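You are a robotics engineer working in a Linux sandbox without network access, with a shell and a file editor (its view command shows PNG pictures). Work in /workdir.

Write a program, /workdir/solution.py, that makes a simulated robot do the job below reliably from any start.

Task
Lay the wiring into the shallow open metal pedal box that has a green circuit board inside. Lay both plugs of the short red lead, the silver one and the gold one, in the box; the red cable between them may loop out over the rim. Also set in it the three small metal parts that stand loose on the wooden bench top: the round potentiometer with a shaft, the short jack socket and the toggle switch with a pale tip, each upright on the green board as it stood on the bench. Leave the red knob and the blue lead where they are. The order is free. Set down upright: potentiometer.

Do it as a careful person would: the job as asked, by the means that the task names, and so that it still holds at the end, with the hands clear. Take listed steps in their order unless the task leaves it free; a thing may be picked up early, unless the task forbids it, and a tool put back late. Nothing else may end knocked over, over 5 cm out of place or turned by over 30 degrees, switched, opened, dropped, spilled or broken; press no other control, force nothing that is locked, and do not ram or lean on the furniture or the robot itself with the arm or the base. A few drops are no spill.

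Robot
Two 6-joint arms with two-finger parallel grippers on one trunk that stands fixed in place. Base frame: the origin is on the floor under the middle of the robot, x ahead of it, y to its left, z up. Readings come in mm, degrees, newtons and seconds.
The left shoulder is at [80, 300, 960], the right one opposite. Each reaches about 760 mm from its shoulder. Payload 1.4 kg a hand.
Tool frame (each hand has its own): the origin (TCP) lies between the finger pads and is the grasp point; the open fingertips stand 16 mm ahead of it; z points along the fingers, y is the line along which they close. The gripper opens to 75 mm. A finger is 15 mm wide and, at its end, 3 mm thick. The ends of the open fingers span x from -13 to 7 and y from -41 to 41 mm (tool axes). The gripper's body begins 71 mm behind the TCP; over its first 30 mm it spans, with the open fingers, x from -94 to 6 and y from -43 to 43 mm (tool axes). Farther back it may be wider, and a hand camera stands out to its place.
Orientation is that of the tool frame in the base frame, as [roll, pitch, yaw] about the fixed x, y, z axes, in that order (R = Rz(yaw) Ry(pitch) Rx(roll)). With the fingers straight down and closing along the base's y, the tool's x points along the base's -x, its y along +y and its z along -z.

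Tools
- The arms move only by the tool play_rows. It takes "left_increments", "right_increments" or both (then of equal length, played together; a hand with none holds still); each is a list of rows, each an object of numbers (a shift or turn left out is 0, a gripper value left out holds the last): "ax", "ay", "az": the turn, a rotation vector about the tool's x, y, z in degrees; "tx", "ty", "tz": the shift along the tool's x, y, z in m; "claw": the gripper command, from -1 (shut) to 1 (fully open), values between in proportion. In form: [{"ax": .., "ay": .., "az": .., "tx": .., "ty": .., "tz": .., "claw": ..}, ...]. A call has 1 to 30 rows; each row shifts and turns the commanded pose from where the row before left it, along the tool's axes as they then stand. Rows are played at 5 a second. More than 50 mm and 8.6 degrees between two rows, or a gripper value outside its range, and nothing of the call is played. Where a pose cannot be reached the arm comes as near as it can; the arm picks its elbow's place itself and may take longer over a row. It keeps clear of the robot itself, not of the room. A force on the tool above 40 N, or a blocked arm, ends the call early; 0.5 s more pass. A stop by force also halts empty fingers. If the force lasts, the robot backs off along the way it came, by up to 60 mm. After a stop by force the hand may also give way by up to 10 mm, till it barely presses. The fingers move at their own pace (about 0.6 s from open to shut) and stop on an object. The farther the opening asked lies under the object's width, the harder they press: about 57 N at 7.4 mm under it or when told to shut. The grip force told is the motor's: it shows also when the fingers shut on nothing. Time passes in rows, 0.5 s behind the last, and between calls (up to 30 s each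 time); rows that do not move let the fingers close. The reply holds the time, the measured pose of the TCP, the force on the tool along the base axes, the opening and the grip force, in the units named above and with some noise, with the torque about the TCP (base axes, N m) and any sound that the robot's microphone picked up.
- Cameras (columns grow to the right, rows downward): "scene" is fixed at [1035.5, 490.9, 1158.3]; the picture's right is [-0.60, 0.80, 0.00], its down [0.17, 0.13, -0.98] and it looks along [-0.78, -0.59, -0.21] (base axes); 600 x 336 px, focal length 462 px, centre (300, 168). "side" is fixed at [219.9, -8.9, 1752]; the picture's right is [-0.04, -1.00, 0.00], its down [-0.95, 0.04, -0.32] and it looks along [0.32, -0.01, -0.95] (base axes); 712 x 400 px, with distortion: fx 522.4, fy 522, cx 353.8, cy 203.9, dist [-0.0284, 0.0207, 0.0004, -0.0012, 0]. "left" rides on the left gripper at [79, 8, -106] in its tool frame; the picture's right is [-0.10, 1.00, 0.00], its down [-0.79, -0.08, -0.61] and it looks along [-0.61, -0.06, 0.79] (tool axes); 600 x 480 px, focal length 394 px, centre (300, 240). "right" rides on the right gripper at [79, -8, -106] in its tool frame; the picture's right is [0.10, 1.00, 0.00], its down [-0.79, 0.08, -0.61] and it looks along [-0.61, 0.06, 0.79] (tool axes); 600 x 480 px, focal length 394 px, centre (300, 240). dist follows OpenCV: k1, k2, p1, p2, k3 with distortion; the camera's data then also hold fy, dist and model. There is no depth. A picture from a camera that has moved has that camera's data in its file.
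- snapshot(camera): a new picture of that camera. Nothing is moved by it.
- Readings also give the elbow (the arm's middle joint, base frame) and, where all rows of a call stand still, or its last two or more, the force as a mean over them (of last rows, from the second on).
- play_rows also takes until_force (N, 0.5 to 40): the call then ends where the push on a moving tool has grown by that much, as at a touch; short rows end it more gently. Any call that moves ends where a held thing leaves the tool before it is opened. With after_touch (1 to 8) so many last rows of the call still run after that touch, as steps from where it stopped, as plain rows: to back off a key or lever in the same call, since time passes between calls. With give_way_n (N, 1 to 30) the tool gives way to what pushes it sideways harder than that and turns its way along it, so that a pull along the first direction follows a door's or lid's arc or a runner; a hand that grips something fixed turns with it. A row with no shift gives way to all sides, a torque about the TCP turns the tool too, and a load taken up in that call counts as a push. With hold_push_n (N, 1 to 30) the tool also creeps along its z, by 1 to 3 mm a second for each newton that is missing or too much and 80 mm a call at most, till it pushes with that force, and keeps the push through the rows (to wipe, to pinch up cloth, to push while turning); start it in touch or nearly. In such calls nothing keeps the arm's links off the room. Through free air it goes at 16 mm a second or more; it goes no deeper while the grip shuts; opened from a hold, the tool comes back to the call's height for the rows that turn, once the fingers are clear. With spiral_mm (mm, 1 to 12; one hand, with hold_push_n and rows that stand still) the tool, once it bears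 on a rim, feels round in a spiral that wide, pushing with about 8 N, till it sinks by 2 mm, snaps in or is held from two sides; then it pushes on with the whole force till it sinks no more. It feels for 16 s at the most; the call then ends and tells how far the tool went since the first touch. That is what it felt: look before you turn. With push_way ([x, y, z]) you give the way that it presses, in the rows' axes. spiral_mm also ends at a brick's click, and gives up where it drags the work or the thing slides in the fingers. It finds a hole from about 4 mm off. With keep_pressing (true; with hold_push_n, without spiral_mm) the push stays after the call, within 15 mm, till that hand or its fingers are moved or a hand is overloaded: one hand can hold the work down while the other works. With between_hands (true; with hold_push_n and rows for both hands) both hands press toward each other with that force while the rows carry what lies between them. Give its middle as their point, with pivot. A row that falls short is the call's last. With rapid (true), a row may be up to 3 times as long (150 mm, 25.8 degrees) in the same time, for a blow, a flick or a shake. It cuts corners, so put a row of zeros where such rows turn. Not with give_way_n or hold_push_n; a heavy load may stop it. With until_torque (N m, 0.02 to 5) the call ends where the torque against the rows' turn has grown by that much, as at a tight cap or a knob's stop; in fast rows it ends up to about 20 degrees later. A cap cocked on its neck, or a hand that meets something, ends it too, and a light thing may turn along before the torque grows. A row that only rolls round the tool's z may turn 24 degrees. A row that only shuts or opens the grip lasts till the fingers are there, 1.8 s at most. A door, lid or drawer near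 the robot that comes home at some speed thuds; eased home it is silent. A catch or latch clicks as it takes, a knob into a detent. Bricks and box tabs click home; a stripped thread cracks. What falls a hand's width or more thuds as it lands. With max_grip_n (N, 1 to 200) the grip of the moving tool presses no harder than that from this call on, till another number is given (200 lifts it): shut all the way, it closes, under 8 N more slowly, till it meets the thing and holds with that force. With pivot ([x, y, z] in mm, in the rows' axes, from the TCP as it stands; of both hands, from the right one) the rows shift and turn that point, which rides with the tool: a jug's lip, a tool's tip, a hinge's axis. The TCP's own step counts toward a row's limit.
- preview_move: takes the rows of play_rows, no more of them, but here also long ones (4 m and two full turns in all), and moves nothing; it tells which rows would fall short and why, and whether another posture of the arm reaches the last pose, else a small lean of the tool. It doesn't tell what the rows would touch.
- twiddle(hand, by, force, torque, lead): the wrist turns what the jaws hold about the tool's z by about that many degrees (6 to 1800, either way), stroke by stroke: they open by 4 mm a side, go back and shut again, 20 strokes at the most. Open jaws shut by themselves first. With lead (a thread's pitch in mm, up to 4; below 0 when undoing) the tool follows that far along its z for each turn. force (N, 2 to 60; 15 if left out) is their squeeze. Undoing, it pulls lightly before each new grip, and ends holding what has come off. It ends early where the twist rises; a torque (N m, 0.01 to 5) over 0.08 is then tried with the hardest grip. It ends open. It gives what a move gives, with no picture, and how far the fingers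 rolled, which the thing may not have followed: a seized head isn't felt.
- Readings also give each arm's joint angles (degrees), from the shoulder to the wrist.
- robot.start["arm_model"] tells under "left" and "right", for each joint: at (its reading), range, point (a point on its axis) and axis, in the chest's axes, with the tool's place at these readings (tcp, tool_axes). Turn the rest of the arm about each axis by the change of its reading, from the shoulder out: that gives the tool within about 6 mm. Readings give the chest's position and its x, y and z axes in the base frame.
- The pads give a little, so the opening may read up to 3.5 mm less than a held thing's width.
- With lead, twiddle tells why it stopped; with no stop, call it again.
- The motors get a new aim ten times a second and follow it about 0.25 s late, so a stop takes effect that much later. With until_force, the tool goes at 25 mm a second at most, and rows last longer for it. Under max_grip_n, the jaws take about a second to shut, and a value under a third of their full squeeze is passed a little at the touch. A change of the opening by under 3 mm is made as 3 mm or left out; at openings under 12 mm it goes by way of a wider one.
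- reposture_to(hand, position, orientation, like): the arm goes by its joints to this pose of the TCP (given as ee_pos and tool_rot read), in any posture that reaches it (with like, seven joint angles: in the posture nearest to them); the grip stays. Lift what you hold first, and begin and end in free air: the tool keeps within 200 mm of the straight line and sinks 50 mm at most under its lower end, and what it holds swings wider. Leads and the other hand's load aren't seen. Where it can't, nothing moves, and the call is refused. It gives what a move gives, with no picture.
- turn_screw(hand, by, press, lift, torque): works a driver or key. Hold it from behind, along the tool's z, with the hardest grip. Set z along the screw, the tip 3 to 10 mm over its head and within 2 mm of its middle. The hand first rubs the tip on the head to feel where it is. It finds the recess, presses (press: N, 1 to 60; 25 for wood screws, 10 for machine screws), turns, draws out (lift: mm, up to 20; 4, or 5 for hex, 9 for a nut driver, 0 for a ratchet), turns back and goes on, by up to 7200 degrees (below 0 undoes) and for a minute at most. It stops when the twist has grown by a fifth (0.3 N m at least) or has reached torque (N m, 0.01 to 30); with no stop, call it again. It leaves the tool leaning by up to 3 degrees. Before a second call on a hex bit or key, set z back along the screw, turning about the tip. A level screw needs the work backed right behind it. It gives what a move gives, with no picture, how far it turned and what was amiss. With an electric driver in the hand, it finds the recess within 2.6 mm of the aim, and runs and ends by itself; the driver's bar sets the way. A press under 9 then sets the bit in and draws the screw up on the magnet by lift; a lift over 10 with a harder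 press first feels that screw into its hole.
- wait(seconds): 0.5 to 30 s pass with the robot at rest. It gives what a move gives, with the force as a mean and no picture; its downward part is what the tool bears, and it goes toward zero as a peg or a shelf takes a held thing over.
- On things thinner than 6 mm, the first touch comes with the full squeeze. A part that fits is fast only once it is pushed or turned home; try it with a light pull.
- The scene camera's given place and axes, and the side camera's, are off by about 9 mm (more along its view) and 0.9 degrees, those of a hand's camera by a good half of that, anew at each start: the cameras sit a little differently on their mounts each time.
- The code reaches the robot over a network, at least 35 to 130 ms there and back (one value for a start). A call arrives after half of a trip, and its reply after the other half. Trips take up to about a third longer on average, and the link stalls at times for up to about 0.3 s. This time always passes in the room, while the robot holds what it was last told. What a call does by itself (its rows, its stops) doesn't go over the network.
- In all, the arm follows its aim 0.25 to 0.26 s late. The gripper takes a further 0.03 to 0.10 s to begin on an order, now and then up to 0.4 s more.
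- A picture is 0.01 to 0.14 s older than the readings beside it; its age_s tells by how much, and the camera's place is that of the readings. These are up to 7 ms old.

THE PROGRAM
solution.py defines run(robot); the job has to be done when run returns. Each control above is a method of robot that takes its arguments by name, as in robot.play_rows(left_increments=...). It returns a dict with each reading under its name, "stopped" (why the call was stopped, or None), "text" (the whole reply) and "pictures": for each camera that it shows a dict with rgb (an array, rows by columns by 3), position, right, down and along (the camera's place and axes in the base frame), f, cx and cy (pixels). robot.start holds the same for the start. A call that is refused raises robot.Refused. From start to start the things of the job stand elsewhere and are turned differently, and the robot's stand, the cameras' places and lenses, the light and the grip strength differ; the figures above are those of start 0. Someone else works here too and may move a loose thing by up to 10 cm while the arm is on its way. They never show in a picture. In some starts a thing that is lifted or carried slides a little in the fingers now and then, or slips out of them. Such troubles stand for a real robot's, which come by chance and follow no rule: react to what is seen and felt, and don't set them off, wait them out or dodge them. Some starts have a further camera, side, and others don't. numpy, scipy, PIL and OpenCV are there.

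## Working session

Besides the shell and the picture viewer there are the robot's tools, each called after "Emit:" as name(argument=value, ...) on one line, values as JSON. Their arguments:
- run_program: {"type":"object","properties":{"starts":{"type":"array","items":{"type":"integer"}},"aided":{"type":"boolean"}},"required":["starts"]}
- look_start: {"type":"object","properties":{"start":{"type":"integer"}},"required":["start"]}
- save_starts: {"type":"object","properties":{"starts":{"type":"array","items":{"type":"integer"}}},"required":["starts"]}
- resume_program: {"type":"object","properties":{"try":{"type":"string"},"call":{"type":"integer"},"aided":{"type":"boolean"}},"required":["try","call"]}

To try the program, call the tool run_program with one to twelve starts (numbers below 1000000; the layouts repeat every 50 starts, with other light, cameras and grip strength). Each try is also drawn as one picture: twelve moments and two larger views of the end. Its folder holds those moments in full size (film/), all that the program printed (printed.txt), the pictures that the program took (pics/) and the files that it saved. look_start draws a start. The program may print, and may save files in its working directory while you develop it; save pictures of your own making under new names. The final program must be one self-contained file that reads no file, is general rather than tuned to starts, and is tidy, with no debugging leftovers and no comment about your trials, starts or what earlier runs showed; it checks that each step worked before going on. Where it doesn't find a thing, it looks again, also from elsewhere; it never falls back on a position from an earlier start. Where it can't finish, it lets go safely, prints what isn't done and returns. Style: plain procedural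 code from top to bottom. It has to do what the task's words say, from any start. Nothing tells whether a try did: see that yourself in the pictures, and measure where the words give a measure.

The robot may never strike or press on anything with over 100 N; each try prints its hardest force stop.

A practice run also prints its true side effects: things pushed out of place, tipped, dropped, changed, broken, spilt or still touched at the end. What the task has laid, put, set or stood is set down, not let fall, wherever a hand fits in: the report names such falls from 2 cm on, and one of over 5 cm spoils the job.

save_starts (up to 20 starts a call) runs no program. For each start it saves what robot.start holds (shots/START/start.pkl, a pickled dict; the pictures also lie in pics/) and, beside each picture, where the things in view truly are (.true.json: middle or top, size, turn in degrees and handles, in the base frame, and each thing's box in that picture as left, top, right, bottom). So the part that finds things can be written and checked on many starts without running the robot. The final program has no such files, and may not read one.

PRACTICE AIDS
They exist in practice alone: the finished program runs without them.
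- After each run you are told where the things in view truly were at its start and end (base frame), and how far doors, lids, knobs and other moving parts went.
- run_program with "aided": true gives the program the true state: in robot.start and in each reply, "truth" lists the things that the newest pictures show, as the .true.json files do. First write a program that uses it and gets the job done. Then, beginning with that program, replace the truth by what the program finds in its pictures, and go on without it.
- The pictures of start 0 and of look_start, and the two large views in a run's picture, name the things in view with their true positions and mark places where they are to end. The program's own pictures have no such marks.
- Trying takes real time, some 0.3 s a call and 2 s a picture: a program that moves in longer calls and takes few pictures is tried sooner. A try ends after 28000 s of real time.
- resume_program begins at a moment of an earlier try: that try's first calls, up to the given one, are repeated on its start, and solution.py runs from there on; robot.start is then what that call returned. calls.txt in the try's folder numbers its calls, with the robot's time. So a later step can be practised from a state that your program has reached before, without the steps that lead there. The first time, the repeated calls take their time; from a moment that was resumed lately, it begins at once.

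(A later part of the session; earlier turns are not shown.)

```bash
cd /workdir && cat src/c_see.py
```

```text
# ---------------------------------------------------------------- pictures

def camera_pose(hand, view, errors=None):
    """Where the camera truly stood for a view."""
    arm = ARM[hand]
    errors = arm["errors"] if errors is None else errors
    p, R = true_pose(hand, view["q"], errors)
    return p + R @ (view["offset"] + arm["mount"]), R @ rot(np.radians(errors[10:])) @ view["axes"]


def look(robot, hand):
    """Take a picture; a view holds it with its camera and the colour maps the finders use."""
    return make_view(hand, robot.snapshot(camera=hand)["pictures"][hand])


def make_view(hand, picture):
    arm = ARM[hand]
    axes = Rotation.from_matrix(np.array([picture[k] for k in ("right", "down", "along")]).T).as_matrix()
    if "camera" not in arm:
        p, R = arm["read"]
        arm["camera"] = R.T @ (picture["position"] - p), R.T @ axes
    offset, mounting = arm["camera"]
    R = axes @ mounting.T
    rgb = cv2.GaussianBlur(picture["rgb"].astype(np.float32), (0, 0), 0.7)
    logs = np.log(rgb + 8)
    red, yellow = logs[..., 0] - logs[..., 1], logs[..., 1] - logs[..., 2]
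    lighter = logs[..., 1] - cv2.blur(logs[..., 1], (21, 21))
    view = {
        "hand": hand, "q": joints(hand, picture["position"] - R @ offset, R), "offset": offset, "axes": mounting,
        "f": picture["f"], "centre": np.array([picture["cx"], picture["cy"]]) - 0.5, "width": arm["width"],
        "rgb": rgb, "green": ramp(-red, 0.25, 0.25) * ramp(yellow, 0.25, 0.15),
        "dots": [ramp(red, 0.4, 0.3), ramp(-yellow, 0, 0.3) * ramp(-red, 0.12, 0.1),
                 ramp(-abs(red - 0.14), -0.24, 0.18) * ramp(yellow, 0.14, 0.1) * ramp(lighter, 0, 0.3)],
    }
    view["eye"], view["R"] = camera_pose(hand, view)
    view["colours"], view["edges"] = colour_maps(red, yellow, logs[..., 1]), edge_maps(rgb)
    return view


def colour_maps(red, yellow, light):
    """How well each pixel fits each colour, judged against the wood in the same picture."""
    wood = (abs(red - 0.33) < 0.22) & (abs(yellow - 0.47) < 0.27)
    wood |= wood.mean() < 0.01
    red, yellow, light = (image - np.median(image[wood]) for image in (red, yellow, light))
    plain = ramp(-abs(red + 0.22), -0.33, 0.15) * ramp(-abs(yellow + 0.25), -0.4, 0.15)
    grey = ramp(-red - yellow, 0.25, 0.25) * plain * ramp(light, -1.1, 0.4)
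    return {
        "wood": ramp(-np.hypot(red, yellow), -0.16, 0.1) * ramp(light, -1.1, 0.4),
        "grey": grey, "metal": np.maximum(grey, 0.4 * plain), "pale": grey * ramp(light, -0.5, 0.6),
        "brass": ramp(yellow, 0.15, 0.2) * ramp(-abs(red - 0.05), -0.3, 0.15),
        "brown": ramp(red, -0.03, 0.15) * ramp(-red, -0.45, 0.2) * ramp(-light, 0.4, 0.4),
        "dark": ramp(-light, 0.5, 0.5) * plain, "red": ramp(red, 0.35, 0.3),
    }


def edge_maps(rgb):
    """Each pixel's edge as a vector of twice its direction, sharp and blurred."""
    red, green, blue = cv2.split(np.log(rgb + 20))
    layers = np.dstack([(red + green + blue) / 3, 1.5 * (red - green), 1.5 * (green - blue)])
    gx, gy = (cv2.Sobel(layers, cv2.CV_32F, *order, scale=1 / 8) for order in ((1, 0), (0, 1)))
    xx, yy, xy = (gx * gx).sum(-1), (gy * gy).sum(-1), (gx * gy).sum(-1)
    sharp = np.dstack([yy - xx, -2 * xy]) / (xx + yy + 0.03 ** 2)[..., None]
    return sharp, cv2.GaussianBlur(sharp, (0, 0), 1.8)


def project(view, points):
    local = (np.asarray(points) - view["eye"]) @ view["R"]
    return local[..., :2] / np.maximum(local[..., 2:], 1) * view["f"] + view["centre"]


def on_plane(view, pixels, z):
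    flat = (np.asarray(pixels, float) - view["centre"]) / view["f"]
    rays = np.concatenate([flat, np.ones_like(flat[..., :1])], -1) @ view["R"].T
    return view["eye"] + rays * (z - view["eye"][2]) / np.minimum(rays[..., 2:], -1e-3)


def sample(image, pixels):
    """The image's values at any array of pixel places; zero outside the picture."""
    count = pixels.size // 2
    grid = np.resize(np.float32(pixels), (count // 256 + 1, 256, 2))
    values = cv2.remap(image, grid, None, cv2.INTER_LINEAR).reshape((-1,) + image.shape[2:])
    return values[:count].reshape(pixels.shape[:-1] + image.shape[2:])


def look_pose(hand, target, distance, swivel=0, least_tilt=0):
    """The steepest pose in reach that shows the target in the part of the picture the fingers leave free."""
    azimuth = heading(target - ARM[hand]["base"]) + swivel
    for extra in range(0, 200, 20):
        for tilt in range(least_tilt, 50, 3):
            R = tool_axes(azimuth, tilt)
            p = target - R @ (CAMERA + (distance + extra) * np.array([-0.34, 0, 0.94]))
            if lowest(p, R) > BENCH + 95 and slack(hand, p, R) > 4:
                return p, R
    raise Trouble(f"the {hand} hand cannot look at {np.round(target)}")


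def look_at(robot, hand, target, distance, swivel=0, least_tilt=0, width=0):
    travel(robot, hand, *look_pose(hand, np.asarray(target, float), distance, swivel, least_tilt), width)
    return look(robot, hand)


# ---------------------------------------------------------------- the box and the calibration

def guess_board(view):
    """Rough poses of the box, best first, from matching the board's pattern to the large green patches."""
    _, _, stats, middles = cv2.connectedComponentsWithStats((view["green"] > 0.5).astype(np.uint8))
    grid = np.mgrid[-55:56, -55:56][::-1].transpose(1, 2, 0) * 2.0
    guesses = []
    for patch, lift in itertools.product(1 + np.argsort(-stats[1:, 4])[:2], (-25, 0, 25)):
        middle = on_plane(view, middles[patch], BENCH + BOARD[2] + lift)
        if stats[patch, 4] < 300 or norm(middle - view["eye"]) > 700:
            continue
        pixels = project(view, middle + np.pad(grid, ((0, 0), (0, 0), (0, 1))))
        top = np.dstack([sample(image, pixels) for image in [view["green"]] + view["dots"]])
        top[..., 1:] *= cv2.blur(top[..., 0], (9, 9))[..., None] > 0.3
        for yaw, pattern in board_patterns():
            _, score, _, at = cv2.minMaxLoc(cv2.matchTemplate(top, pattern, cv2.TM_CCORR))
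            guesses.append((score, middle + np.r_[(np.array(at) - 20) * 2, -BOARD[2]], turn(yaw)))
    return [guess[1:] for guess in sorted(guesses, key=lambda guess: -guess[0])[:4]]


def board_patterns():
    if "patterns" not in WORLD:
        grid = np.mgrid[-35:36, -35:36][::-1].transpose(1, 2, 0) * 2.0
        WORLD["patterns"] = []
        for yaw in range(0, 360, 6):
            local = grid @ turn(yaw)[:2, :2]
            spots = np.exp(-((local[:, :, None] - RESISTORS[:, :2]) ** 2 / [32, 18]).sum(-1))
            layers = [np.clip((BOARD[:2] - abs(local)).min(-1) / 4, -1, 1)]
            layers += [spots @ (2.0 + 4 * (RESISTOR_COLOURS == colour)) - 1 for colour in range(3)]
            WORLD["patterns"].append((yaw, np.dstack(layers).astype(np.float32)))
    return WORLD["patterns"]


def board_marks(view, p, R, reach):
    """Resistors and board edges near their expected places: (model point, direction, pixel) each."""
    marks = []
    disc = np.mgrid[-12:13, -12:13].reshape(2, -1).T / 12
    for point, colour in zip(RESISTORS, RESISTOR_COLOURS):
        middle = project(view, p + R @ point)
        steps = project(view, p + (point + np.eye(3)) @ R.T) - middle
        spread = steps * np.array([[4 + reach], [1.5 + reach], [1.5]])
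        window = np.linalg.cholesky(2 * spread.T @ spread + 2 * np.eye(2))
        pixels = middle + disc @ window.T
        weight = sample(view["dots"][colour], pixels) * (norm(disc) < 1)
        area = sum(abs(np.linalg.det(steps[pair])) * size for pair, size in (([0, 1], 24), ([0, 2], 24), ([1, 2], 9)))
        if 0.35 < weight.sum() * np.linalg.det(window) / 144 / area < 1.7:
            marks += [(point, direction, weight @ pixels / weight.sum()) for direction in np.eye(2)]
    green = np.maximum(view["rgb"][..., 1] - view["rgb"][..., 0], 0) * cv2.dilate(view["green"], np.ones((5, 5)))
    eye = R.T @ (view["eye"] - p)
    for axis, sign, share in itertools.product((0, 1), (-1, 1), np.linspace(-0.9, 0.9, 9)):
        if eye[2] - BOARD[2] < 0.55 * (sign * eye[axis] - BOARD[axis]):
            continue
        point = BOARD * ([sign, share, 1] if axis == 0 else [share, sign, 1])
        at, along, out = project(view, p + (point + [np.zeros(3), np.eye(3)[1 - axis], np.eye(3)[axis] * sign]) @ R.T)
        along = (along - at) / norm(along - at)
        out = out - at - along * (along @ (out - at))
        steps = np.arange(-int(norm(out) * reach * 2 + 3), int(norm(out) * reach * 2 + 3) + 0.1, 0.5)
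        out /= norm(out)
        pixels = at + steps[:, None] * out + np.arange(-2, 3)[:, None, None] * along
        profile = sample(green, pixels).mean(0)
        drop = profile[:-2] - profile[2:]
        if inside(view, pixels).all() and drop.max() > 5 and profile[-1] < 0.5 * profile[0]:
            weight = np.maximum(drop - 0.6 * drop.max(), 0) * (abs(np.arange(len(drop)) - drop.argmax()) < 4)
            marks.append((point, out, at + out * (weight @ steps[1:-1]) / weight.sum()))
    return [np.array(column) for column in zip(*marks)]


def inside(view, pixels):
    return ((pixels > 1) & (pixels < np.array(view["rgb"].shape[1::-1]) - 2)).all(-1)


def fit_board(view, p, R, stiffness=0.07):
    """Refine a pose of the box; gives the pose and how many marks agree with it."""
    for reach in (4, 3, 2, 1, 1):
        marks = board_marks(view, p, R, reach)
        if not marks or len(marks[0]) < 12:
            return p, R, 0
        points, directions, pixels = marks

        def misses(x):
            seen = project(view, p + x[:3] + points @ (rot(x[3:] / 100) @ R).T)
            return np.r_[((seen - pixels) * directions).sum(1), x * [0.07, 0.07, 0.07, stiffness, stiffness, 0.07]]

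        fit = least_squares(misses, np.zeros(6), loss="cauchy", f_scale=0.6 * reach)
        p, R = p + fit.x[:3], rot(fit.x[3:] / 100) @ R
    return p, R, int((abs(fit.fun[:-6]) < 0.8).sum())


def find_board(view, enough=52):
    for p, R in guess_board(view):
        p, R, count = fit_board(view, p, R)
        if count >= enough and R[2, 2] > 0.98:
            return p, R
    return None


def measure_fingers(views):
    """Shift of the camera on its mount, from the fingertips that stay dark in all views; None if unclear."""
    view, brightest = views[-1], np.max([view["rgb"] for view in views], axis=(0, 3))
    tips = np.array([[TIP[0], sign * (view["width"] / 2 + TIP[1]), TIP[2]] for sign in (-1, 1)])
    onboard = dict(view, eye=view["offset"], R=view["axes"])
    seen = []
    for tip in tips:
        left, top = np.round(project(onboard, tip)).astype(int) - 45
        patch = cv2.resize(brightest[top:top + 91, left:left + 91], None, fx=3, fy=3)
        ground, finger = np.percentile(patch[:90], 30), np.percentile(patch[-40:], 10)
        _, labels, stats, _ = cv2.connectedComponentsWithStats((patch < (ground + finger) / 2).astype(np.uint8))
        if ground < 1.7 * finger or len(stats) < 2:
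            return None
        pixels = np.argwhere(labels == 1 + stats[1:, 4].argmax())[:, ::-1] / 3 + [left - 1 / 3, top - 1 / 3]
        reach = pixels @ -np.array([0.1 * SIDE[view["hand"]], 1]) / 1.005
        end = pixels[reach > reach.max() - 2]
        if not 2.5 < np.ptp(end[:, 0]) < 10 or end[:, 1].min() < top + 2:
            return None
        seen.append(end.mean(0) - [0, 1])
    fit = least_squares(lambda x: (project(onboard, tips - x) - seen).ravel(), np.zeros(3))
    return fit.x if abs(fit.fun).max() < 2.5 and norm(fit.x) < 35 else None


def fit_calibration():
    """Fit the joint errors of both arms and the box's place to all sightings; gives the worst misfit."""
    hands = [hand for hand in ARM if ARM[hand]["sightings"]]
    spread = np.array([0.7, 1.2, 1.5, 2.5, 2.5, 2.5, 1.2, 1.2, 1.2, 6, 0.5, 0.5, 0.5])
    p0, R0 = WORLD["box"]

    def misses(x):
        p, R = p0 + [x[0], x[1], 0], turn(x[2]) @ R0
        out = []
        for hand, errors in zip(hands, x[3:].reshape(-1, 13)):
            for view, (seen_p, seen_R) in ARM[hand]["sightings"]:
                eye, axes = camera_pose(hand, view, errors)
                out += [(eye + axes @ seen_p - p - UP * BOARD[2]) / 1.2, np.degrees(unrot(axes @ seen_R @ R.T)) / 0.3]
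        return np.r_[np.ravel(out), (x[3:].reshape(-1, 13) / spread).ravel()]

    fit = least_squares(misses, np.concatenate([np.zeros(3)] + [ARM[hand]["errors"] for hand in hands]))
    WORLD["box"] = p0 + [fit.x[0], fit.x[1], 0], turn(fit.x[2]) @ R0
    for hand, errors in zip(hands, fit.x[3:].reshape(-1, 13)):
        ARM[hand]["errors"] = errors
    return abs(fit.fun[:-13 * len(hands)]).max()


def add_sighting(view):
    """Use a view of the box for the calibration, beginning afresh if it contradicts the others."""
    box = find_board(view)
    if box is None:
        return False
    p, R = box
    seen = view["R"].T @ (p + R[:, 2] * BOARD[2] - view["eye"]), view["R"].T @ R
    arm, errors = ARM[view["hand"]], {hand: ARM[hand]["errors"] for hand in ARM}
    arm["sightings"].append((view, seen))
    if "box" not in WORLD or fit_calibration() > 9:
        for hand in ARM:
            ARM[hand].update(errors=errors[hand], sightings=[])
        arm["sightings"].append((view, seen))
        WORLD["box"] = np.r_[p[:2], BENCH], turn(heading(R[:, 0]))
        fit_calibration()
    return True


def calibrate(robot, hand):
    arm = ARM[hand]
    places = [[x, y * SIDE[hand], BENCH] for y in (0, -120, 120) for x in (540, 440, 640)]
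    if "box" in WORLD:
        places.insert(0, WORLD["box"][0])
    if not any(add_sighting(look_at(robot, hand, place, 340)) for place in places):
        raise Trouble("the box is not to be found")
    views, mount = [], None
    for distance, swivel, tilt in ((220, 0, 0), (240, 25, 15), (240, -25, 15), (260, 0, 30), (300, 15, 0), (300, -15, 0),
                                   (200, 10, 25), (200, -10, 25), (200, 40, 0), (200, -40, 0)):
        views.append(look_at(robot, hand, WORLD["box"][0] + UP * BOARD[2], distance, swivel, tilt, 75))
        add_sighting(views[-1])
        if len(views) > 3 and mount is None:
            mount = measure_fingers(views)
        if len(arm["sightings"]) > 3 and mount is not None:
            break
    if len(arm["sightings"]) < 2:
        raise Trouble(f"the {hand} arm cannot be calibrated")
    if mount is not None:
        arm["mount"] = mount
    fit_calibration()
    note('calibrated', hand, len(views), len(arm["sightings"]), mount, arm["errors"], fit_calibration())
```

```bash
cd /workdir && cat src/d_find.py src/e_plan.py
```

```text
# ---------------------------------------------------------------- finding the things

def probes(name):
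    """Points on a thing's outline with their directions, and points on each cylinder's skin.

    They are given along the picture's plane, toward the camera and along the thing's axis.
    """
    thing = THINGS[name]
    if "probes" not in thing:
        points, tangents, skins = [], [], []
        for low, high, radius, colour in thing["shape"]:
            if colour is None:
                continue
            count = int((high - low) / 2.5)
            for z, side in itertools.product(np.linspace(low, high, 2 * count + 1)[1::2], (-1, 1)):
                points.append([side * radius, 0, z])
                tangents.append(UP)
            for z, angle in itertools.product((low, high), np.linspace(5, 365, int(radius / 1.6 + 1.5) * 4, False)):
                points.append(radius * level(angle) + UP * z)
                tangents.append(level(angle + 90))
            skin = [radius * level(np.r_[55, 90, 125]) + UP * z for z in np.linspace(low, high, 7)[1::2] if count]
            skin += [0.7 * radius * level(np.arange(0, 360, 60)) + UP * z for z in (low - 0.1, high + 0.1)]
            skins.append((np.vstack(skin).astype(np.float32), colour))
        thing["probes"] = np.float32(points), np.float32(tangents), skins
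        thing["block probes"] = block_probes(np.array(thing.get("block", UP)))
    return thing["probes"]


def unhidden(name, points, rise):
    """Which probes the thing does not hide itself; `rise` is the view's share along its axis."""
    rise = np.where(abs(rise) < 1e-3, 1e-3, rise).astype(np.float32)[:, None]
    run = np.sqrt(np.maximum(1 - rise * rise, 1e-6))
    across, toward, z = points.T
    free = True
    for low, high, radius, _ in THINGS[name]["shape"]:
        half = np.sqrt(np.maximum((radius - 0.3) ** 2 - across ** 2, 0))
        first, second = (low - z) / rise, (high - z) / rise
        enter = np.maximum(np.maximum(np.minimum(first, second), (-half - toward) / run), 0)
        free &= np.minimum(np.maximum(first, second), (half - toward) / run) - enter < 0.3
    return free


def block_probes(half):
    """Points on the edges of a block, with their directions and the two faces that meet there."""
    signs = list(itertools.product(range(3), (-1, 1), (-1, 1), (-0.75, -0.25, 0.25, 0.75)))
    return np.float32([[half * (np.roll([share, a, b], axis) + UP), np.eye(3)[axis], np.roll([0, a, b], axis)]
                       for axis, a, b, share in signs]).transpose(1, 0, 2)


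def match(view, name, p, u, spin=None, blurred=False, coloured=True):
    """How well the thing's outline and colours agree with the picture at each of many poses, 0 to 1."""
    points, tangents, skins = probes(name)
    origin, axis = np.float32((p - view["eye"]) @ view["R"]), np.float32(u @ view["R"])
    side = unit(np.cross(origin, axis))
    frame = np.stack([side, np.cross(side, axis), axis], 1)
    rise = -(axis * unit(origin)).sum(1)

    def flatten(places, axes):
        local = origin[:, None] + places @ axes
        return local[..., :2] / np.maximum(local[..., 2:], 1)

    def outline(places, directions, axes, shown):
        flat, way = flatten(places, axes), directions @ axes
        dx, dy = np.moveaxis(way[..., :2] - flat * way[..., 2:], -1, 0)
        length = np.hypot(dx, dy) + 1e-6
        edge = sample(view["edges"][blurred], flat * view["f"] + view["centre"])
        agreement = (edge[..., 0] * (dx * dx - dy * dy) + 2 * edge[..., 1] * dx * dy) / length
        return np.array([(shown * agreement).sum(1), (shown * length).sum(1)])

    sums = outline(points, tangents, frame, unhidden(name, points, rise))
    if spin is not None and "block" in THINGS[name]:
        points, tangents, faces = THINGS[name]["block probes"]
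        turned = np.float32(Rotation.from_rotvec(np.outer(spin, UP)).as_matrix()) @ frame
        eye = -origin[:, None] @ turned.transpose(0, 2, 1)
        sums += outline(points, tangents, turned, ((eye - points) * faces > 0).any(-1))
    score = np.maximum(sums[0] / sums[1], 0)
    for skin, colour in skins if coloured else []:
        free = unhidden(name, skin, rise)
        fits = sample(view["colours"][colour], flatten(skin, frame) * view["f"] + view["centre"])
        score *= np.clip(((fits * free).sum(1) + 0.6) / (free.sum(1) + 1) / 0.6, 0.1, 1) ** (1 / len(skins))
    return score


def refine(view, name, p, u, shift, lean, coloured=True):
    """Best pose near a guess, with its score; `shift` and `lean` are how far origin and axis may be off."""
    scale = np.r_[shift, np.radians(lean)]
    middle, spread, spin = np.zeros(6), np.eye(6), None
    for step in range(12):
        tries = middle + RANDOM.normal(size=(400 if step < 2 else 150, 6)) @ spread.T
        tries[0] = middle
        ps, us = p + tries[:, :3] * scale[:3], unit(u + tries[:, 3:] * scale[3:])
        if step > 1:
            spins = np.radians(np.arange(0, 180, 3))
            spin = np.full(len(ps), spins[match(view, name, ps[[0] * 60], us[[0] * 60], spins, step < 5, False).argmax()])
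        scores = match(view, name, ps, us, spin, step < 4, coloured and step < 4)
        order = np.argsort(0.004 * (tries ** 2).sum(1) - scores)
        best = tries[order[:20]]
        spread = np.linalg.cholesky((best - middle).T @ (best - middle) / 20 + 1e-3 * np.eye(6))
        middle = best[:8].mean(0)
    return ps[order[0]], us[order[0]], match(view, name, ps, us, spin, False, coloured)[order[0]]


def rest_poses(name):
    """Heights of the origin over the floor, with the axes the thing may have there."""
    if name in PLUGS:
        return [(PLUG_RADIUS, axis) for axis in level(np.arange(0, 360, 8))]
    return [(0, UP)]


def search(view, name, middle, radius):
    """The best pose of a thing resting on the bench or the board near a place, with its score."""
    grid = np.mgrid[-radius:radius:2.5, -radius:radius:2.5, :1].reshape(3, -1).T
    grid = grid[norm(grid) < radius] + np.r_[middle[:2], BENCH]
    grid[over_box(grid) > 0, 2] += BOARD[2]
    around = project(view, grid[:, None] + 24 * level(np.arange(0, 360, 30)))
    likely = (sample(view["colours"]["wood"], around).mean(1) > 0.35) | (over_box(grid) > 0)
    for other in set(SEEN) - {name}:
        likely &= norm(grid - SEEN[other][0]) > 12
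    grid = grid[likely & inside(view, project(view, grid + UP * 8)) & (norm(grid - view["eye"]) < 480)]
    cues = [(z, cv2.dilate(view["colours"][colour], np.ones((7, 7)))) for z, colour in THINGS[name]["cues"]]
    poses = [np.zeros((0, 6))]
    for height, axis in rest_poses(name):
        places = grid + UP * height
        for z, colour in cues:
            places = places[sample(colour, project(view, places[:, None] + z * axis))[:, 0] > 0.5]
        poses.append(np.c_[places, np.tile(axis, (len(places), 1))])
    poses = np.vstack(poses)
    found = [(None, None, 0)]
    if len(poses):
        chunks = np.array_split(poses, len(poses) // 2000 + 1)
        scores = np.concatenate([match(view, name, chunk[:, :3], chunk[:, 3:], blurred=True) for chunk in chunks])
        while len(found) < 5 and scores.max() > 0.08:
            p, u = poses[scores.argmax()].reshape(2, 3)
            found.append(refine(view, name, p, u, (2, 2, 1.5 if over_box(p) < 0 else 0.8), (4, 4, 4) if name in PLUGS else (0, 0, 0)))
            scores[norm(poses[:, :3] - p) < 8] = 0
    return max(found, key=lambda pose: pose[2])


def over_box(points):
    """How far places lie inside the box's rim; negative outside."""
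    p, R = WORLD["box"]
    return (RIM[:2] - abs((points - p) @ R)[..., :2]).min(-1)


# ---------------------------------------------------------------- planning

def surface(name, p, u):
    """Points all over a thing."""
    side = unit(np.cross(u, [0.6, 0.7, 0.4]))
    ring = level(np.arange(0, 360, 45)) @ [side, np.cross(u, side), u]
    return np.vstack([p + z * u + radius * ring for low, high, radius, _ in THINGS[name]["shape"]
                      for z in np.linspace(low, high, int((high - low) / 8) + 2)])


def obstacles(without=None):
    """Points on the box and on all known things but one."""
    p, R = WORLD["box"]
    edge = np.array([[a, b] for a in np.linspace(-1, 1, 19) for b in (-1, 1)])
    walls = [np.c_[RIM[:2] * sides, np.full(len(edge), z)] for sides in (edge, edge[:, ::-1]) for z in (14, RIM[2])]
    points = p + np.vstack(walls + [POSTS + 3 * level(angle) for angle in (0, 90, 180, 270)]) @ R.T
    return np.vstack([points] + [surface(name, *SEEN[name]) for name in SEEN if name != without])


def beside(points, p, u, first, last):
    """Level distance of points from the stretch of the line p + s * u between two values of s."""
    offset = points - p
    along = np.clip((offset * u).sum(-1), first, last)
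    return norm((offset - along[..., None] * u)[..., :2])


def hand_room(p, R, width, points):
    """Distance from the hand at each of many poses to the nearest of the points."""
    local = np.float32(points - p[:, None]) @ np.float32(R)
    x, y, z = np.moveaxis(local, -1, 0)
    back = np.interp(z, [-71, -48, -28, -3, 16], [-94, -90, -50, -25, -8])
    thickness = np.interp(z, [-50, -40, -3, 16], [32, 27, 8, 3])
    fingers = np.max([x - 7 - 40 * ramp(-z, 100, 20), 0.7 * (back - x),
                      0.9 * (abs(y) - width / 2 - thickness), z - TIP[2]], axis=0)
    return np.minimum(fingers, norm(local - CAMERA) - 17).min(1)


def distance_to(name, p, u, points):
    along = (points - p) @ u
    aside = norm(points - p - along[..., None] * u)
    return np.min([np.max([low - along, along - high, aside - radius], axis=0)
                   for low, high, radius, _ in THINGS[name]["shape"]], axis=0)


def lift_over(hand, p, R, width):
    """How far each of many poses has to rise for the hand and its load to clear the known things."""
    lifts, load = np.zeros(len(p)), ARM[hand]["load"]
    if "box" in WORLD and lowest(p, R).min() < BENCH + 120:
        points = obstacles(load and load[0])
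        for lift in range(0, 100, 4):
            room = hand_room(p + UP * lift, R, width, points)
            if load:
                room = np.minimum(room, distance_to(*load, (points - UP * lift - p[:, None]) @ R).min(1))
            lifts[room < 9] = lift + 4
    return lifts


def plan_hand(hand, name, target, in_hand, width, misfit):
    """The pose of least cost that brings a point of the hand to a target: (cost, position, axes)."""
    swivel, tilt, lean = np.mgrid[-72:73:4, 24:59:2, -10:11:5].reshape(3, -1)
    R = tool_axes(heading(target - ARM[hand]["base"]) + swivel, tilt, lean)
    p = target - R @ in_hand
    reach = slack(hand, p, R)
    cost = misfit(R, tilt) + 0.04 * abs(swivel) + 0.2 * abs(lean) + 0.3 * np.maximum(14 - reach, 0)
    cost[(reach < 2) | ((p + R @ CAMERA)[:, 2] < BENCH + 33)] = np.inf
    best = np.argsort(cost)[:700]
    room = hand_room(p[best], R[best], width, obstacles(name))
    cost = cost[best] + np.maximum(9 - room, 0) + 4 * np.maximum(3 - room, 0)
    if cost.min() == np.inf:
        raise Trouble(f"the {hand} arm does not reach {np.round(target)}")
    return cost.min(), p[best[cost.argmin()]], R[best[cost.argmin()]]


def pad(name):
    return PAD_END if name in PLUGS else PAD


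def grip_point(name):
    p, u = SEEN[name]
    return p + u * THINGS[name]["grip"]


def plan_grasp(hand, name, wanted_tilt):
    """Axes and opening of the hand for gripping a thing across its axis, from a side not yet tried."""
    u = SEEN[name][1]

    def misfit(R, tilt):
        skew = abs(angle_between(R[:, :, 1], u) - 90)
        again = sum(np.maximum(28 - angle_between(R[:, :, 1], way), 0) for way in GRIPS[name])
        return skew * (0.1 + skew / 50 if name in PLUGS else 2) + 0.03 * (tilt - wanted_tilt) ** 2 + 0.2 * again

    plans = []
    for spare, penalty in ((22, 0), (15, 3), (9, 8)):
        width = THINGS[name]["width"] + spare
        cost, _, R = plan_hand(hand, name, grip_point(name), pad(name), width, misfit)
        plans.append((cost + penalty, R, width))
    return min(plans, key=lambda plan: plan[0])[1:]


def plan_release(hand, name, origin, axis, p, u):
    """The pose of the hand that gives the thing in it the pose (p, u)."""
    now = true_pose(hand)[1]

    def misfit(R, _):
        return (0.05 if name in PLUGS else 0.2) * angle_between(R @ axis, u) ** 2 + 0.02 * angle_between(R[:, :, 1], now[:, 1])

    return plan_hand(hand, name, p, origin, THINGS[name]["width"] + 10, misfit)[1:]


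def plan_tilt(hand, name, p, u):
    """The tilt at which to grip a thing so that the hand can give it the pose (p, u)."""
    def misfit(R, tilt):
        return 0.02 * (tilt - 36) ** 2 + abs(angle_between(R[:, :, 1], u) - 90)

    R = plan_hand(hand, name, p + u * THINGS[name]["grip"], pad(name), THINGS[name]["width"] + 10, misfit)[2]
    return angle_between(R[:, 2], -UP)


def layout_gaps(poses):
    """For arrangements of the five things, how far each may be off before it meets something or leaves the board."""
    box, R = WORLD["box"]
    posts = box + POSTS @ R.T
    radius = {name: THINGS[name]["shape"][0][2] for name in PARTS}

    def inset(points, outline):
        return (outline[:2] - abs((points - box) @ R)[..., :2]).min(-1)

    def left_of_silver(points):
        return np.cross(way, points - silver)[..., 2]

    (silver, way), (p, u) = (poses[plug] for plug in PLUGS)
    gaps = [-left_of_silver(p + s * u) - room for s, room in ((-46, 7), (-20, 14), (0, 19), (20, 14), (50, 14))]
    for name, other in itertools.combinations(PARTS, 2):
        gaps.append(norm((poses[name][0] - poses[other][0])[..., :2]) - radius[name] - radius[other])
    for name in PARTS:
        p = poses[name][0]
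        gaps += [inset(p, BOARD) - radius[name] + 4, left_of_silver(p)]
        gaps += [norm((p - post)[..., :2]) - radius[name] - 2.5 for post in posts]
        gaps.append(beside(p, silver + 28 * way, way @ turn(-42), 0, 70) - radius[name] - 8)
    for plug in PLUGS:
        p, u = poses[plug]
        gaps += [inset(p + s * u, BOARD) + 1 for s in (-15, 10)]
        gaps += [inset(p - 46 * u, RIM) - 2, inset(p + 20 * u, RIM) - 6]
        for post in posts:
            gaps += [beside(post, p, u, -3, 6) - 14, beside(post, p, u, -17, 17) - 9, beside(post, p, u, -46, 70) - 5]
        for name in PARTS:
            part = poses[name][0]
            gaps += [beside(part, p, u, -12, 2) - THINGS[name]["room"], beside(part, p, u, -46, 80) - radius[name] - 5]
    return np.array(np.broadcast_arrays(*gaps))


def layout_cost(names, genes):
    """Poses and cost of arrangements; the genes are a place on the board and a heading for each thing."""
    box, R = WORLD["box"]
    poses = dict(SEEN)
    cost = 0
    for name, gene in zip(names, np.moveaxis(genes, 1, 0)):
        p = box + gene[:, :2] @ R[:, :2].T + UP * BOARD[2]
        if name in PLUGS:
            poses[name] = p + UP * (PLUG_RADIUS + 1), level(gene[:, 2])
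            axes = tool_axes(gene[:, 2], 46)
            cost += np.maximum(22 - slack("right", p + UP * 32 - axes @ PAD_END, axes), 0) ** 2 / 100
            cost += ((gene[:, 2] - 8) / 35) ** 2
        else:
            poses[name] = p, np.tile(UP, (len(p), 1))
            cost += np.maximum(norm((p - ARM["left"]["base"])[:, :2]) - 620, 0) ** 2 / 2000
    cost += (angle_between(*(poses[plug][1] for plug in PLUGS)) / 22) ** 2
    return poses, cost + (np.logaddexp(0, (5 - layout_gaps(poses)) / 2) ** 2).sum(0)


def plan_layout(movable=None):
    """Poses on the board for the things outside the box and for `movable`, with the least gap they leave.

    It is the best arrangement of several populations that are evolved side by side.
    """
    names = [name for name in THINGS if name == movable or name not in SEEN or over_box(SEEN[name][0]) < 0]
    if not names:
        return {}, np.inf
    spread = np.r_[BOARD[:2], 50]
    genes = RANDOM.uniform(-1, 1, (16, 100, len(names), 3)) * spread
    for generation in range(70):
        poses, cost = layout_cost(names, genes.reshape(-1, len(names), 3))
        best = np.argsort(cost.reshape(16, -1), axis=1)[:, :10].repeat(10, axis=1)
        changes = RANDOM.normal(size=genes.shape) * (RANDOM.random(genes.shape) < 0.3)
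        genes = genes[np.arange(16)[:, None], best] + changes * spread * 0.6 * 0.945 ** generation
    layout = {name: (poses[name][0][cost.argmin()], poses[name][1][cost.argmin()]) for name in names}
    return layout, layout_gaps(SEEN | layout).min()
```

```bash
cd /workdir && cat src/f_job.py; cat dev/hooks.py; cat dev/fault.py
```

```text
# ---------------------------------------------------------------- looking for things

def locate(robot, hand, name, place):
    """Look closely around a place, from other sides if need be; tell whether the thing is there."""
    hints = []
    for swivel in (0, 25, -25):
        view = look_at(robot, hand, np.r_[place[:2], BENCH + 10], 200, swivel)
        p, u, score = search(view, name, place, 160)
        note('locate', name, swivel, p, u, round(score, 2), err(robot, name, p, u))
        if score > 0.5 or score > 0.33 and any(norm(p - hint) < 8 for hint in hints):
            SEEN[name] = p, u
            return True
        if score > 0.25:
            place = p
            hints.append(p)
    return False


def find(robot, hand, name, also=()):
    """Find a thing where it was last seen, else by looking over the bench, noting others on the way."""
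    if name in SEEN and locate(robot, hand, name, SEEN[name][0]):
        return
    missing = [other for other in also if other not in SEEN and other != name] + [name]
    places = [[x, y * SIDE[hand], BENCH] for y in (200, 20, 340, -140) for x in (420, 630)]
    for place in [WORLD["box"][0] + [0, 170 * SIDE[hand], 0]] + places:
        view = look_at(robot, hand, place, 300)
        for other, (p, _, score) in [(other, search(view, other, place, 220)) for other in missing]:
            note('survey', place, other, p, round(score, 2), err(robot, other, p, _))
            if score > 0.25 and locate(robot, hand, other, p):
                missing.remove(other)
        if not missing:
            return
    if name in missing:
        raise Trouble(f"the {name} is not to be found")


def track(robot, hand, name):
    """Measure a thing again from close by; tell whether it shows where it was."""
    p, u, score = refine(look(robot, hand), name, *SEEN[name], (2.5, 2.5, 2), (4, 4, 5) if name in PLUGS else (0, 0, 0))
    note('track', name, p - SEEN[name][0], round(score, 2), err(robot, name, p, u))
    if score > 0.3:
        SEEN[name] = p, u
    return score > 0.3


def green_fits(view):
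    """Whether the green in a view lies where the board is taken to be."""
    p, R = WORLD["box"]
    grid = np.mgrid[-64:65:2, -52:53:2, :1].reshape(3, -1).T + UP * BOARD[2]
    green, inset = sample(view["green"], project(view, p + grid @ R.T)), (BOARD - abs(grid))[:, :2].min(1)
    return green[inset > 0].mean() > 0.1 and green[inset < -4].sum() < 0.075 * green[inset > 0].sum()


def follow_box(view):
    """Take over the box's place from a view, moving its contents and goals along; tell whether it shows."""
    p0, R0 = WORLD["box"]
    p, R, count = fit_board(view, p0, R0)
    note('box', count, green_fits(view), p + R[:, 2] * BOARD[2] - p0 - UP * BOARD[2], np.degrees(unrot(R @ R0.T)))
    if count < 30:
        if green_fits(view):
            return True
        box = find_board(view, 36)
        if box is None:
            return False
        p, R = box
    p, R = np.r_[(p + R[:, 2] * BOARD[2])[:2], BENCH], turn(heading(R[:, 0]))
    for poses in (SEEN, GOAL):
        for name, (place, axis) in poses.items():
            if over_box(place) > 0:
                poses[name] = p + R @ R0.T @ (place - p0), R @ R0.T @ axis
    WORLD["box"] = p, R
    return True


def is_in_place(name):
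    p, u = SEEN[name]
    if name in PLUGS:
        return over_box(p + np.outer([-44, 18], u)).min() > 0
    return over_box(p) > 9 and u[2] > 0.95


def inspect_box(robot, hand):
    """Check that the box and all that was put in it are still there; what is not has to be done again."""
    unseen, box_seen = list(PLACED), False
    for swivel, distance in ((0, 200), (25, 200), (-25, 200), (0, 300)):
        view = look_at(robot, hand, WORLD["box"][0] + UP * BOARD[2], distance, swivel)
        box_seen |= follow_box(view)
        for name in list(unseen):
            p, u, score = search(view, name, SEEN[name][0], 20)
            note('inspect', name, swivel, None if p is None else p - SEEN[name][0], round(score, 2), err(robot, name, p, u))
            if score > 0.38:
                SEEN[name] = p, u
                unseen.remove(name)
        if box_seen and not unseen:
            break
    PLACED[:] = [name for name in PLACED if name not in unseen and is_in_place(name)]


# ---------------------------------------------------------------- handling

def approach(robot, hand, name, tilt):
    """Bring the open fingers over a thing that keeps its place; gives their axes."""
    for attempt in range(5):
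        R, width = plan_grasp(hand, name, tilt)
        before = grip_point(name)
        hover = above(hand, before - R @ pad(name), R, 38)
        travel(robot, hand, *hover, width, pace=20)
        note('grasp', name, 'tilt', round(tilt), round(angle_between(R[:, 2], -UP)), 'az', round(heading(R[:, 2])), 'w', width)
        if track(robot, hand, name):
            if norm(grip_point(name) - before) < 5:
                return R
        else:
            find(robot, hand, name)
            if norm(grip_point(name) - before) < 7:
                travel(robot, hand, *hover, width, pace=20)
                return R
    raise Trouble(f"the {name} does not keep still")


def pick_up(robot, hand, name, tilt):
    R = approach(robot, hand, name, tilt)
    for attempt in range(3):
        before = grip_point(name)
        glide(robot, hand, before - R @ pad(name), R, pace=5)
        settle(robot, hand, before - R @ pad(name), R, 1.5, 1.2)
        note('at grasp', true_pose(hand)[0] - before + R @ pad(name))
        if not track(robot, hand, name) or norm(grip_point(name) - before) < 2.5:
            break
    p, R = true_pose(hand)
    if norm(p + R @ pad(name) - grip_point(name)) > 8:
        raise Trouble(f"the fingers do not get down to the {name}")
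    axis = unit((SEEN[name][1] @ R) * [1, 0, 1])
    origin = ((grip_point(name) - p) @ R) * [1, 0, 1] - axis * THINGS[name]["grip"]
    ARM[hand]["load"] = name, origin, axis
    set_fingers(robot, hand, 0, max_grip_n=40 if name in PLUGS else 30)
    note('closed', ARM[hand]["width"], origin)
    GRIPS[name].append(R[:, 1])
    if abs(ARM[hand]["width"] - THINGS[name]["width"]) > 4.2:
        let_go(robot, hand)
        raise Trouble(f"the fingers got no proper hold of the {name}")
    glide(robot, hand, *above(hand, p, R, 14), pace=5)
    check_grip(hand)


def is_holding(hand):
    return ARM[hand]["load"] is not None and ARM[hand]["width"] > 2


def check_grip(hand):
    if not is_holding(hand):
        raise Trouble(f"the {ARM[hand]['load'][0]} is not in the fingers")


def measure_load(robot, view):
    """See how the thing sits in the fingers."""
    hand = view["hand"]
    name, origin, axis = ARM[hand]["load"]
    p, R = true_pose(hand, view["q"])
    for scale in (1, 3):
        seen, u, score = refine(view, name, p + R @ origin, R @ axis, np.full(3, 2.5 * scale), np.full(3, 4 * scale), False)
        note('load', name, scale, seen - p - R @ origin, u, round(angle_between(u, R @ axis)), round(score, 2), ARM[hand]["width"], err(robot, name, seen, u))
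        if score > 0.4:
            ARM[hand]["load"] = name, (seen - p) @ R, u @ R
            return


def touch_down(robot, hand, p):
    """Lower the hand onto a position, or until what it holds bears on something."""
    arm = ARM[hand]
    for step in range(25):
        miss, (now, R) = p - true_pose(hand)[0], arm["command"]
        if miss[2] > -1.5:
            return
        before = arm["read"][0][2]
        move = np.clip(miss * [0.5, 0.5, 0.8], [-2, -2, -4], 2)
        play(robot, hand, [(now + move / 2, R), (now + move, R)])
        if before - arm["read"][0][2] < 0.7 and arm["read"][0][2] - arm["command"][0][2] > 10:
            play(robot, hand, [(arm["read"][0] - UP * 4, R)])
            return


def set_down(robot, hand):
    """Carry the load to its goal and let go of it there."""
    name = ARM[hand]["load"][0]
    target, R = plan_release(hand, *ARM[hand]["load"], *GOAL[name])
    for attempt in range(3):
        travel(robot, hand, *above(hand, target, R, 18), pace=12)
        check_grip(hand)
        view, before = look(robot, hand), target
        measure_load(robot, view)
        if over_box(GOAL[name][0]) > 0 and not follow_box(view):
            travel(robot, hand, *above(hand, target, R, 40), pace=12)
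            if not follow_box(look(robot, hand)):
                raise Trouble("the box is no longer where it was")
        target, R = plan_release(hand, *ARM[hand]["load"], *GOAL[name])
        if norm(target - before) < 7:
            break
    note('release', name, 'tilt', round(angle_between(R[:, 2], -UP)), 'az', round(heading(R[:, 2])), 'miss', round(angle_between(R @ ARM[hand]["load"][2], GOAL[name][1])))
    glide(robot, hand, target + UP * 10, R, pace=5)
    settle(robot, hand, target + UP * 10, R, 1.2, 5)
    glide(robot, hand, target + UP * 3, R, pace=3)
    touch_down(robot, hand, target)
    check_grip(hand)
    note('touched', true_pose(hand)[0] - target)
    measure_load(robot, look(robot, hand))  # dev
    note('   truth', err(robot, name, *GOAL[name]))
    if true_pose(hand)[0][2] > target[2] + 6:
        glide(robot, hand, *above(hand, target, R, 25), pace=5)
        raise Trouble(f"something is in the way of the {name}")
    let_go(robot, hand)
    SEEN[name] = GOAL[name]


def let_go(robot, hand):
    arm = ARM[hand]
    set_fingers(robot, hand, max(arm["width"] + 12, 16))
    arm["load"] = None
    glide(robot, hand, *above(hand, *true_pose(hand), 30), pace=5)


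def recover(robot, hand):
    """After trouble, put back what is still held, note where a lost thing fell, and lift the hand clear."""
    arm = ARM[hand]
    if is_holding(hand):
        name = arm["load"][0]
        GOAL[name] = SEEN[name]
        if tried(set_down, robot, hand):
            return
    if arm["load"]:
        name, origin, axis = arm["load"]
        p, R = true_pose(hand)
        SEEN[name] = np.r_[(p + R @ origin)[:2], SEEN[name][0][2]], SEEN[name][1]
        if is_holding(hand):
            tried(touch_down, robot, hand, p - UP * 100)
        let_go(robot, hand)
    else:
        glide(robot, hand, *above(hand, *true_pose(hand), 30), pace=6)


# ---------------------------------------------------------------- the job

def tried(step, *arguments):
    """Run a step; tell whether it worked, and print why if it did not."""
    try:
        step(*arguments)
        return True
    except Trouble as trouble:
        print("Trouble:", trouble)
        note('TROUBLE', trouble)
        return False


def start_up(robot):
    for hand in SIDE:
        set_up_arm(hand, robot.start)
        make_view(hand, robot.start["pictures"][hand])
    for hand in SIDE:
        p, R = true_pose(hand)
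        glide(robot, hand, p + [-30, 0, 90], R, pace=25)
        park(robot, hand)
    calibrate(robot, "right")
    park(robot, "right")
    calibrate(robot, "left")


def put_in(robot, hand, name):
    """Put a thing in the box, unless it is found there in a place that leaves room for the rest."""
    find(robot, hand, name, PARTS[::-1] if name in PARTS else PLUGS[::-1])
    layout, gap = plan_layout(name)
    if not is_in_place(name) or plan_layout()[1] < min(gap - 4, 0):
        GOAL[name] = layout[name]
        note('layout', round(gap, 1), layout[name][0], round(heading(layout[name][1])))
        pick_up(robot, hand, name, plan_tilt(hand, name, *GOAL[name]))
        set_down(robot, hand)
    PLACED.append(name)


def run(robot):
    tries = dict.fromkeys(THINGS, 5 if tried(start_up, robot) else 0)
    hand = "left"
    while waiting := [name for name in THINGS if name not in PLACED and tries[name]]:
        name = waiting[0]
        tries[name] -= 1
        if hand != ("left" if name in PARTS else "right"):
            tried(park, robot, hand)
            hand = "left" if name in PARTS else "right"
        note('=====', name, robot.t, robot.n)
        if not tried(put_in, robot, hand, name):
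            tried(recover, robot, hand)
        tried(inspect_box, robot, hand)
    tried(park, robot, hand)
    for name in THINGS:
        print(f"The {name} is in the box." if name in PLACED else f"Not done: the {name} is not in the box.")


# ---- dev hooks
import pickle, time, sys
LOG=[]
def note(*a):
    with open('notes.txt','a') as f: print('[%d]'%(len(LOG)-1),*[round(float(x),2) if isinstance(x,(float,np.floating)) else x for x in a],file=f)
np.set_printoptions(precision=1,suppress=True,linewidth=200)
NAMES={'jack':'spare jack','potentiometer':'potentiometer','toggle':'spare toggle','silver plug':'red lead silver plug','gold plug':'red lead gold plug'}
class Spy:
    def __init__(s,r): s.r=r; s.start=r.start; s.Refused=r.Refused; s.truth=r.start.get('truth'); s.n=0; s.t=0; s.box=None
    def __getattr__(s,k):
        f=getattr(s.r,k)
        def g(**kw):
            r=f(**kw); s.n+=1; s.t=r.get('t',s.t)
            if k=='snapshot' and r.get('truth'):
                s.truth=r['truth']
                for t in s.truth:
                    if t['name']=='open pedal chassis': s.box=t
            if k=='snapshot' and kw['camera'] in ARM:
                h=kw['camera']; pic=dict(r['pictures'][h]); pic['png']=cv2.imencode('.png',pic.pop('rgb'))[1]
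                fr=sys._getframe(1); tags=[]
                while fr and len(tags)<5: tags.append(fr.f_code.co_name); fr=fr.f_back
                LOG.append(dict(h=h,pic=pic,n=s.n,t=s.t,truth=r.get('truth'),box=s.box,arm={a:([] if a=="sightings" else b) for a,b in ARM[h].items()},world=pickle.loads(pickle.dumps({a:b for a,b in WORLD.items() if a!='patterns'})),seen=dict(SEEN),placed=list(PLACED),tag=tags))
            if k=='play_rows':
                if 'sound' in r['text']: note('SOUND',[l for l in r['text'].split('\n') if 'sound' in l])
                if r['stopped']: note('STOPPED',s.n,r['stopped'])
            return r
        return g
def err(robot,name,p,u):
    T={t['name']:t for t in robot.truth or []}; t=T.get(NAMES[name]); b=robot.box
    if t is None or b is None or p is None: return ''
    bp,R=WORLD['box']; c=bp+R@turn(-b['yaw'])@(np.array(t['centre'])-b['centre']+[0,0,20])
    mid=p+u*{'jack':8,'potentiometer':15,'toggle':20}.get(name,-12)
    return '| err %s tilt %s yaw %s'%(mid-c,t.get('tilt'),t.get('yaw'))
PLAYS=[]
_play=play
def play(robot,hand,poses,width=None,**o):
    q0=ARM[hand]['q']; c0=joints(hand,*ARM[hand]['command'])
    try: _play(robot,hand,poses,width,**o)
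    finally: PLAYS.append(dict(h=hand,n=robot.n,q0=q0,c0=c0,cmd=np.array([joints(hand,*x) for x in poses]),q1=ARM[hand]['q'],width=ARM[hand]['width'],load=ARM[hand]['load'],who=[sys._getframe(i).f_code.co_name for i in (1,2,3)]))
_run=run
def run(robot):
    robot=Spy(robot); t0=time.process_time()
    try: _run(robot)
    finally:
        note('END',robot.t,robot.n,'cpu',time.process_time()-t0,PLACED); pickle.dump(LOG,open('log.pkl','wb')); pickle.dump(PLAYS,open('plays.pkl','wb'))

# ---- dev fault injection: drop each thing once while it is carried
DROPPED=set(); _play2=play
def play(robot,hand,poses,width=None,**o):
    load=ARM[hand]['load']
    who=[sys._getframe(i).f_code.co_name for i in (1,2,3)]
    if load and load[0] not in DROPPED and who[1:]==['travel','set_down']:
        DROPPED.add(load[0]); rng=np.random.default_rng(int(abs(ARM[hand]['read'][0]).sum()*100))
        k=int(rng.integers(1,len(poses)+1)); _play2(robot,hand,poses[:k])
        p,R=true_pose(hand); note('DROP',load[0],k,len(poses),p+R@load[1],over_box(p+R@load[1]))
        set_fingers(robot,hand,ARM[hand]['width']+10)
        _play2(robot,hand,[(ARM[hand]['command'][0]+UP*12,ARM[hand]['command'][1])]*2); set_fingers(robot,hand,0)
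        look(robot,hand); note('   fell',[(t['centre'],t.get('tilt')) for t in robot.truth if t['name']==NAMES[load[0]]])
        raise Trouble('injected drop')
    return _play2(robot,hand,poses,width,**o)
```

```bash
cd /workdir && cat dev/sub.py dev/off.py; ls dev runs | head -120; ls shots | head -60 | tr '\n' ' '
```

```text
def sub(path, old, new, n=1):
    path='/workdir/src/'+path; s=open(path).read(); assert s.count(old)==n,(path,old,s.count(old)); open(path,'w').write(s.replace(old,new))
# offline helpers: load the source and logs
import pickle,sys,cv2,numpy as np,glob,os
os.chdir('/workdir')
G=globals()
for f in sorted(glob.glob('src/[a-x]_*.py')): exec(compile(open(f).read(),f,'exec'),G)
np.set_printoptions(precision=1,suppress=True,linewidth=200)
def load(run): return pickle.load(open(glob.glob('runs/%s*/log.pkl'%run)[0] if not run.endswith('.pkl') else run,'rb'))
def view_of(e,final=None):
    h=e['h']; ARM[h]=dict(e['arm'])
    if final is not None:
        last=[x for x in final if x['h']==h][-1]['arm']; ARM[h]['errors']=last['errors']; ARM[h]['mount']=last['mount']
    pats=WORLD.get('patterns'); WORLD.clear(); WORLD.update((final[-1] if final else e)['world'])
    if pats: WORLD['patterns']=pats
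    pic=dict(e['pic']); pic['rgb']=cv2.imdecode(pic['png'],1)
    v=make_view(h,pic); v['raw']=pic['rgb']; return v
def crop(v,centre,half,size=600,draw=None):
    """upright crop around a world point with polylines"""
    c=project(v,centre); s=size/(2*half)
    M=np.array([[-s,0,size/2+s*c[0]],[0,-s,size/2+s*c[1]]])
    im=cv2.warpAffine(v['raw'],M,(size,size),flags=cv2.INTER_CUBIC)[...,::-1].copy()
    for pts,col in draw or []:
        px=project(v,np.asarray(pts,float))@M[:,:2].T+M[:,2]
        if len(px)==1: cv2.circle(im,tuple(np.round(px[0]).astype(int)),2,col,-1)
        else: cv2.polylines(im,[np.round(px*16).astype(np.int32)],False,col,1,cv2.LINE_AA,4)
    return im
def sheet(ims,cols,name='m.png'):
    ims=list(ims)
    while len(ims)%cols: ims.append(ims[0]*0)
    cv2.imwrite('/workdir/'+name,np.vstack([np.hstack(ims[i:i+cols]) for i in range(0,len(ims),cols)]))
def label(im,t,row=0):
    cv2.putText(im,t,(4,14+14*row),0,.42,(0,255,255),1); return im
def rect(p,R,hx,hy,z): return [p+R@[a*hx,b*hy,z] for a,b in((1,1),(1,-1),(-1,-1),(-1,1),(1,1))]
dev:
box0.py
boxfits.pkl
crop.py
e2.py
e3.py
e4.py
e5.py
e6.py
e7.py
e8.py
e9.py
ends.py
fault.py
hooks.py
kin.py
lib0.py
m0.py
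mont.py
off.py
reach.py
show.py
sub.py
t1.py
t10.py
t11.py
t12.py
t13.py
t14.py
t15.py
t16.py
t17.py
t18.py
t19.py
t2.py
t20.py
t3.py
t4.py
t5.py
t6.py
t7.py
t8.py
t9.py
t_arm.py
t_box.py
t_cal.py
t_col.py
truths.py
vis0.py

runs:
003_start0
004_start0
005_start0
005_start14
005_start22
006_start0
007_start0
008_start0
009_start0
010_start0
011_start0
012_start0
013_start0
014_start1
014_start2
014_start3
014_start4
014_start5
014_start6
015_start0
015_start1
015_start3
015_start6
016_start10
016_start11
016_start12
016_start13
016_start14
016_start15
016_start16
016_start17
016_start3
016_start5
016_start8
016_start9
017_start10
017_start11
017_start15
017_start16
017_start8
017_start9
018_start18
018_start20
018_start21
018_start22
018_start23
018_start24
019_start25
019_start26
019_start27
019_start29
019_start50
019_start52
0 1 10 11 12 13 14 15 16 17 18 2 20 21 22 23 24 25 26 27 29 3 4 5 6 8 9 
```

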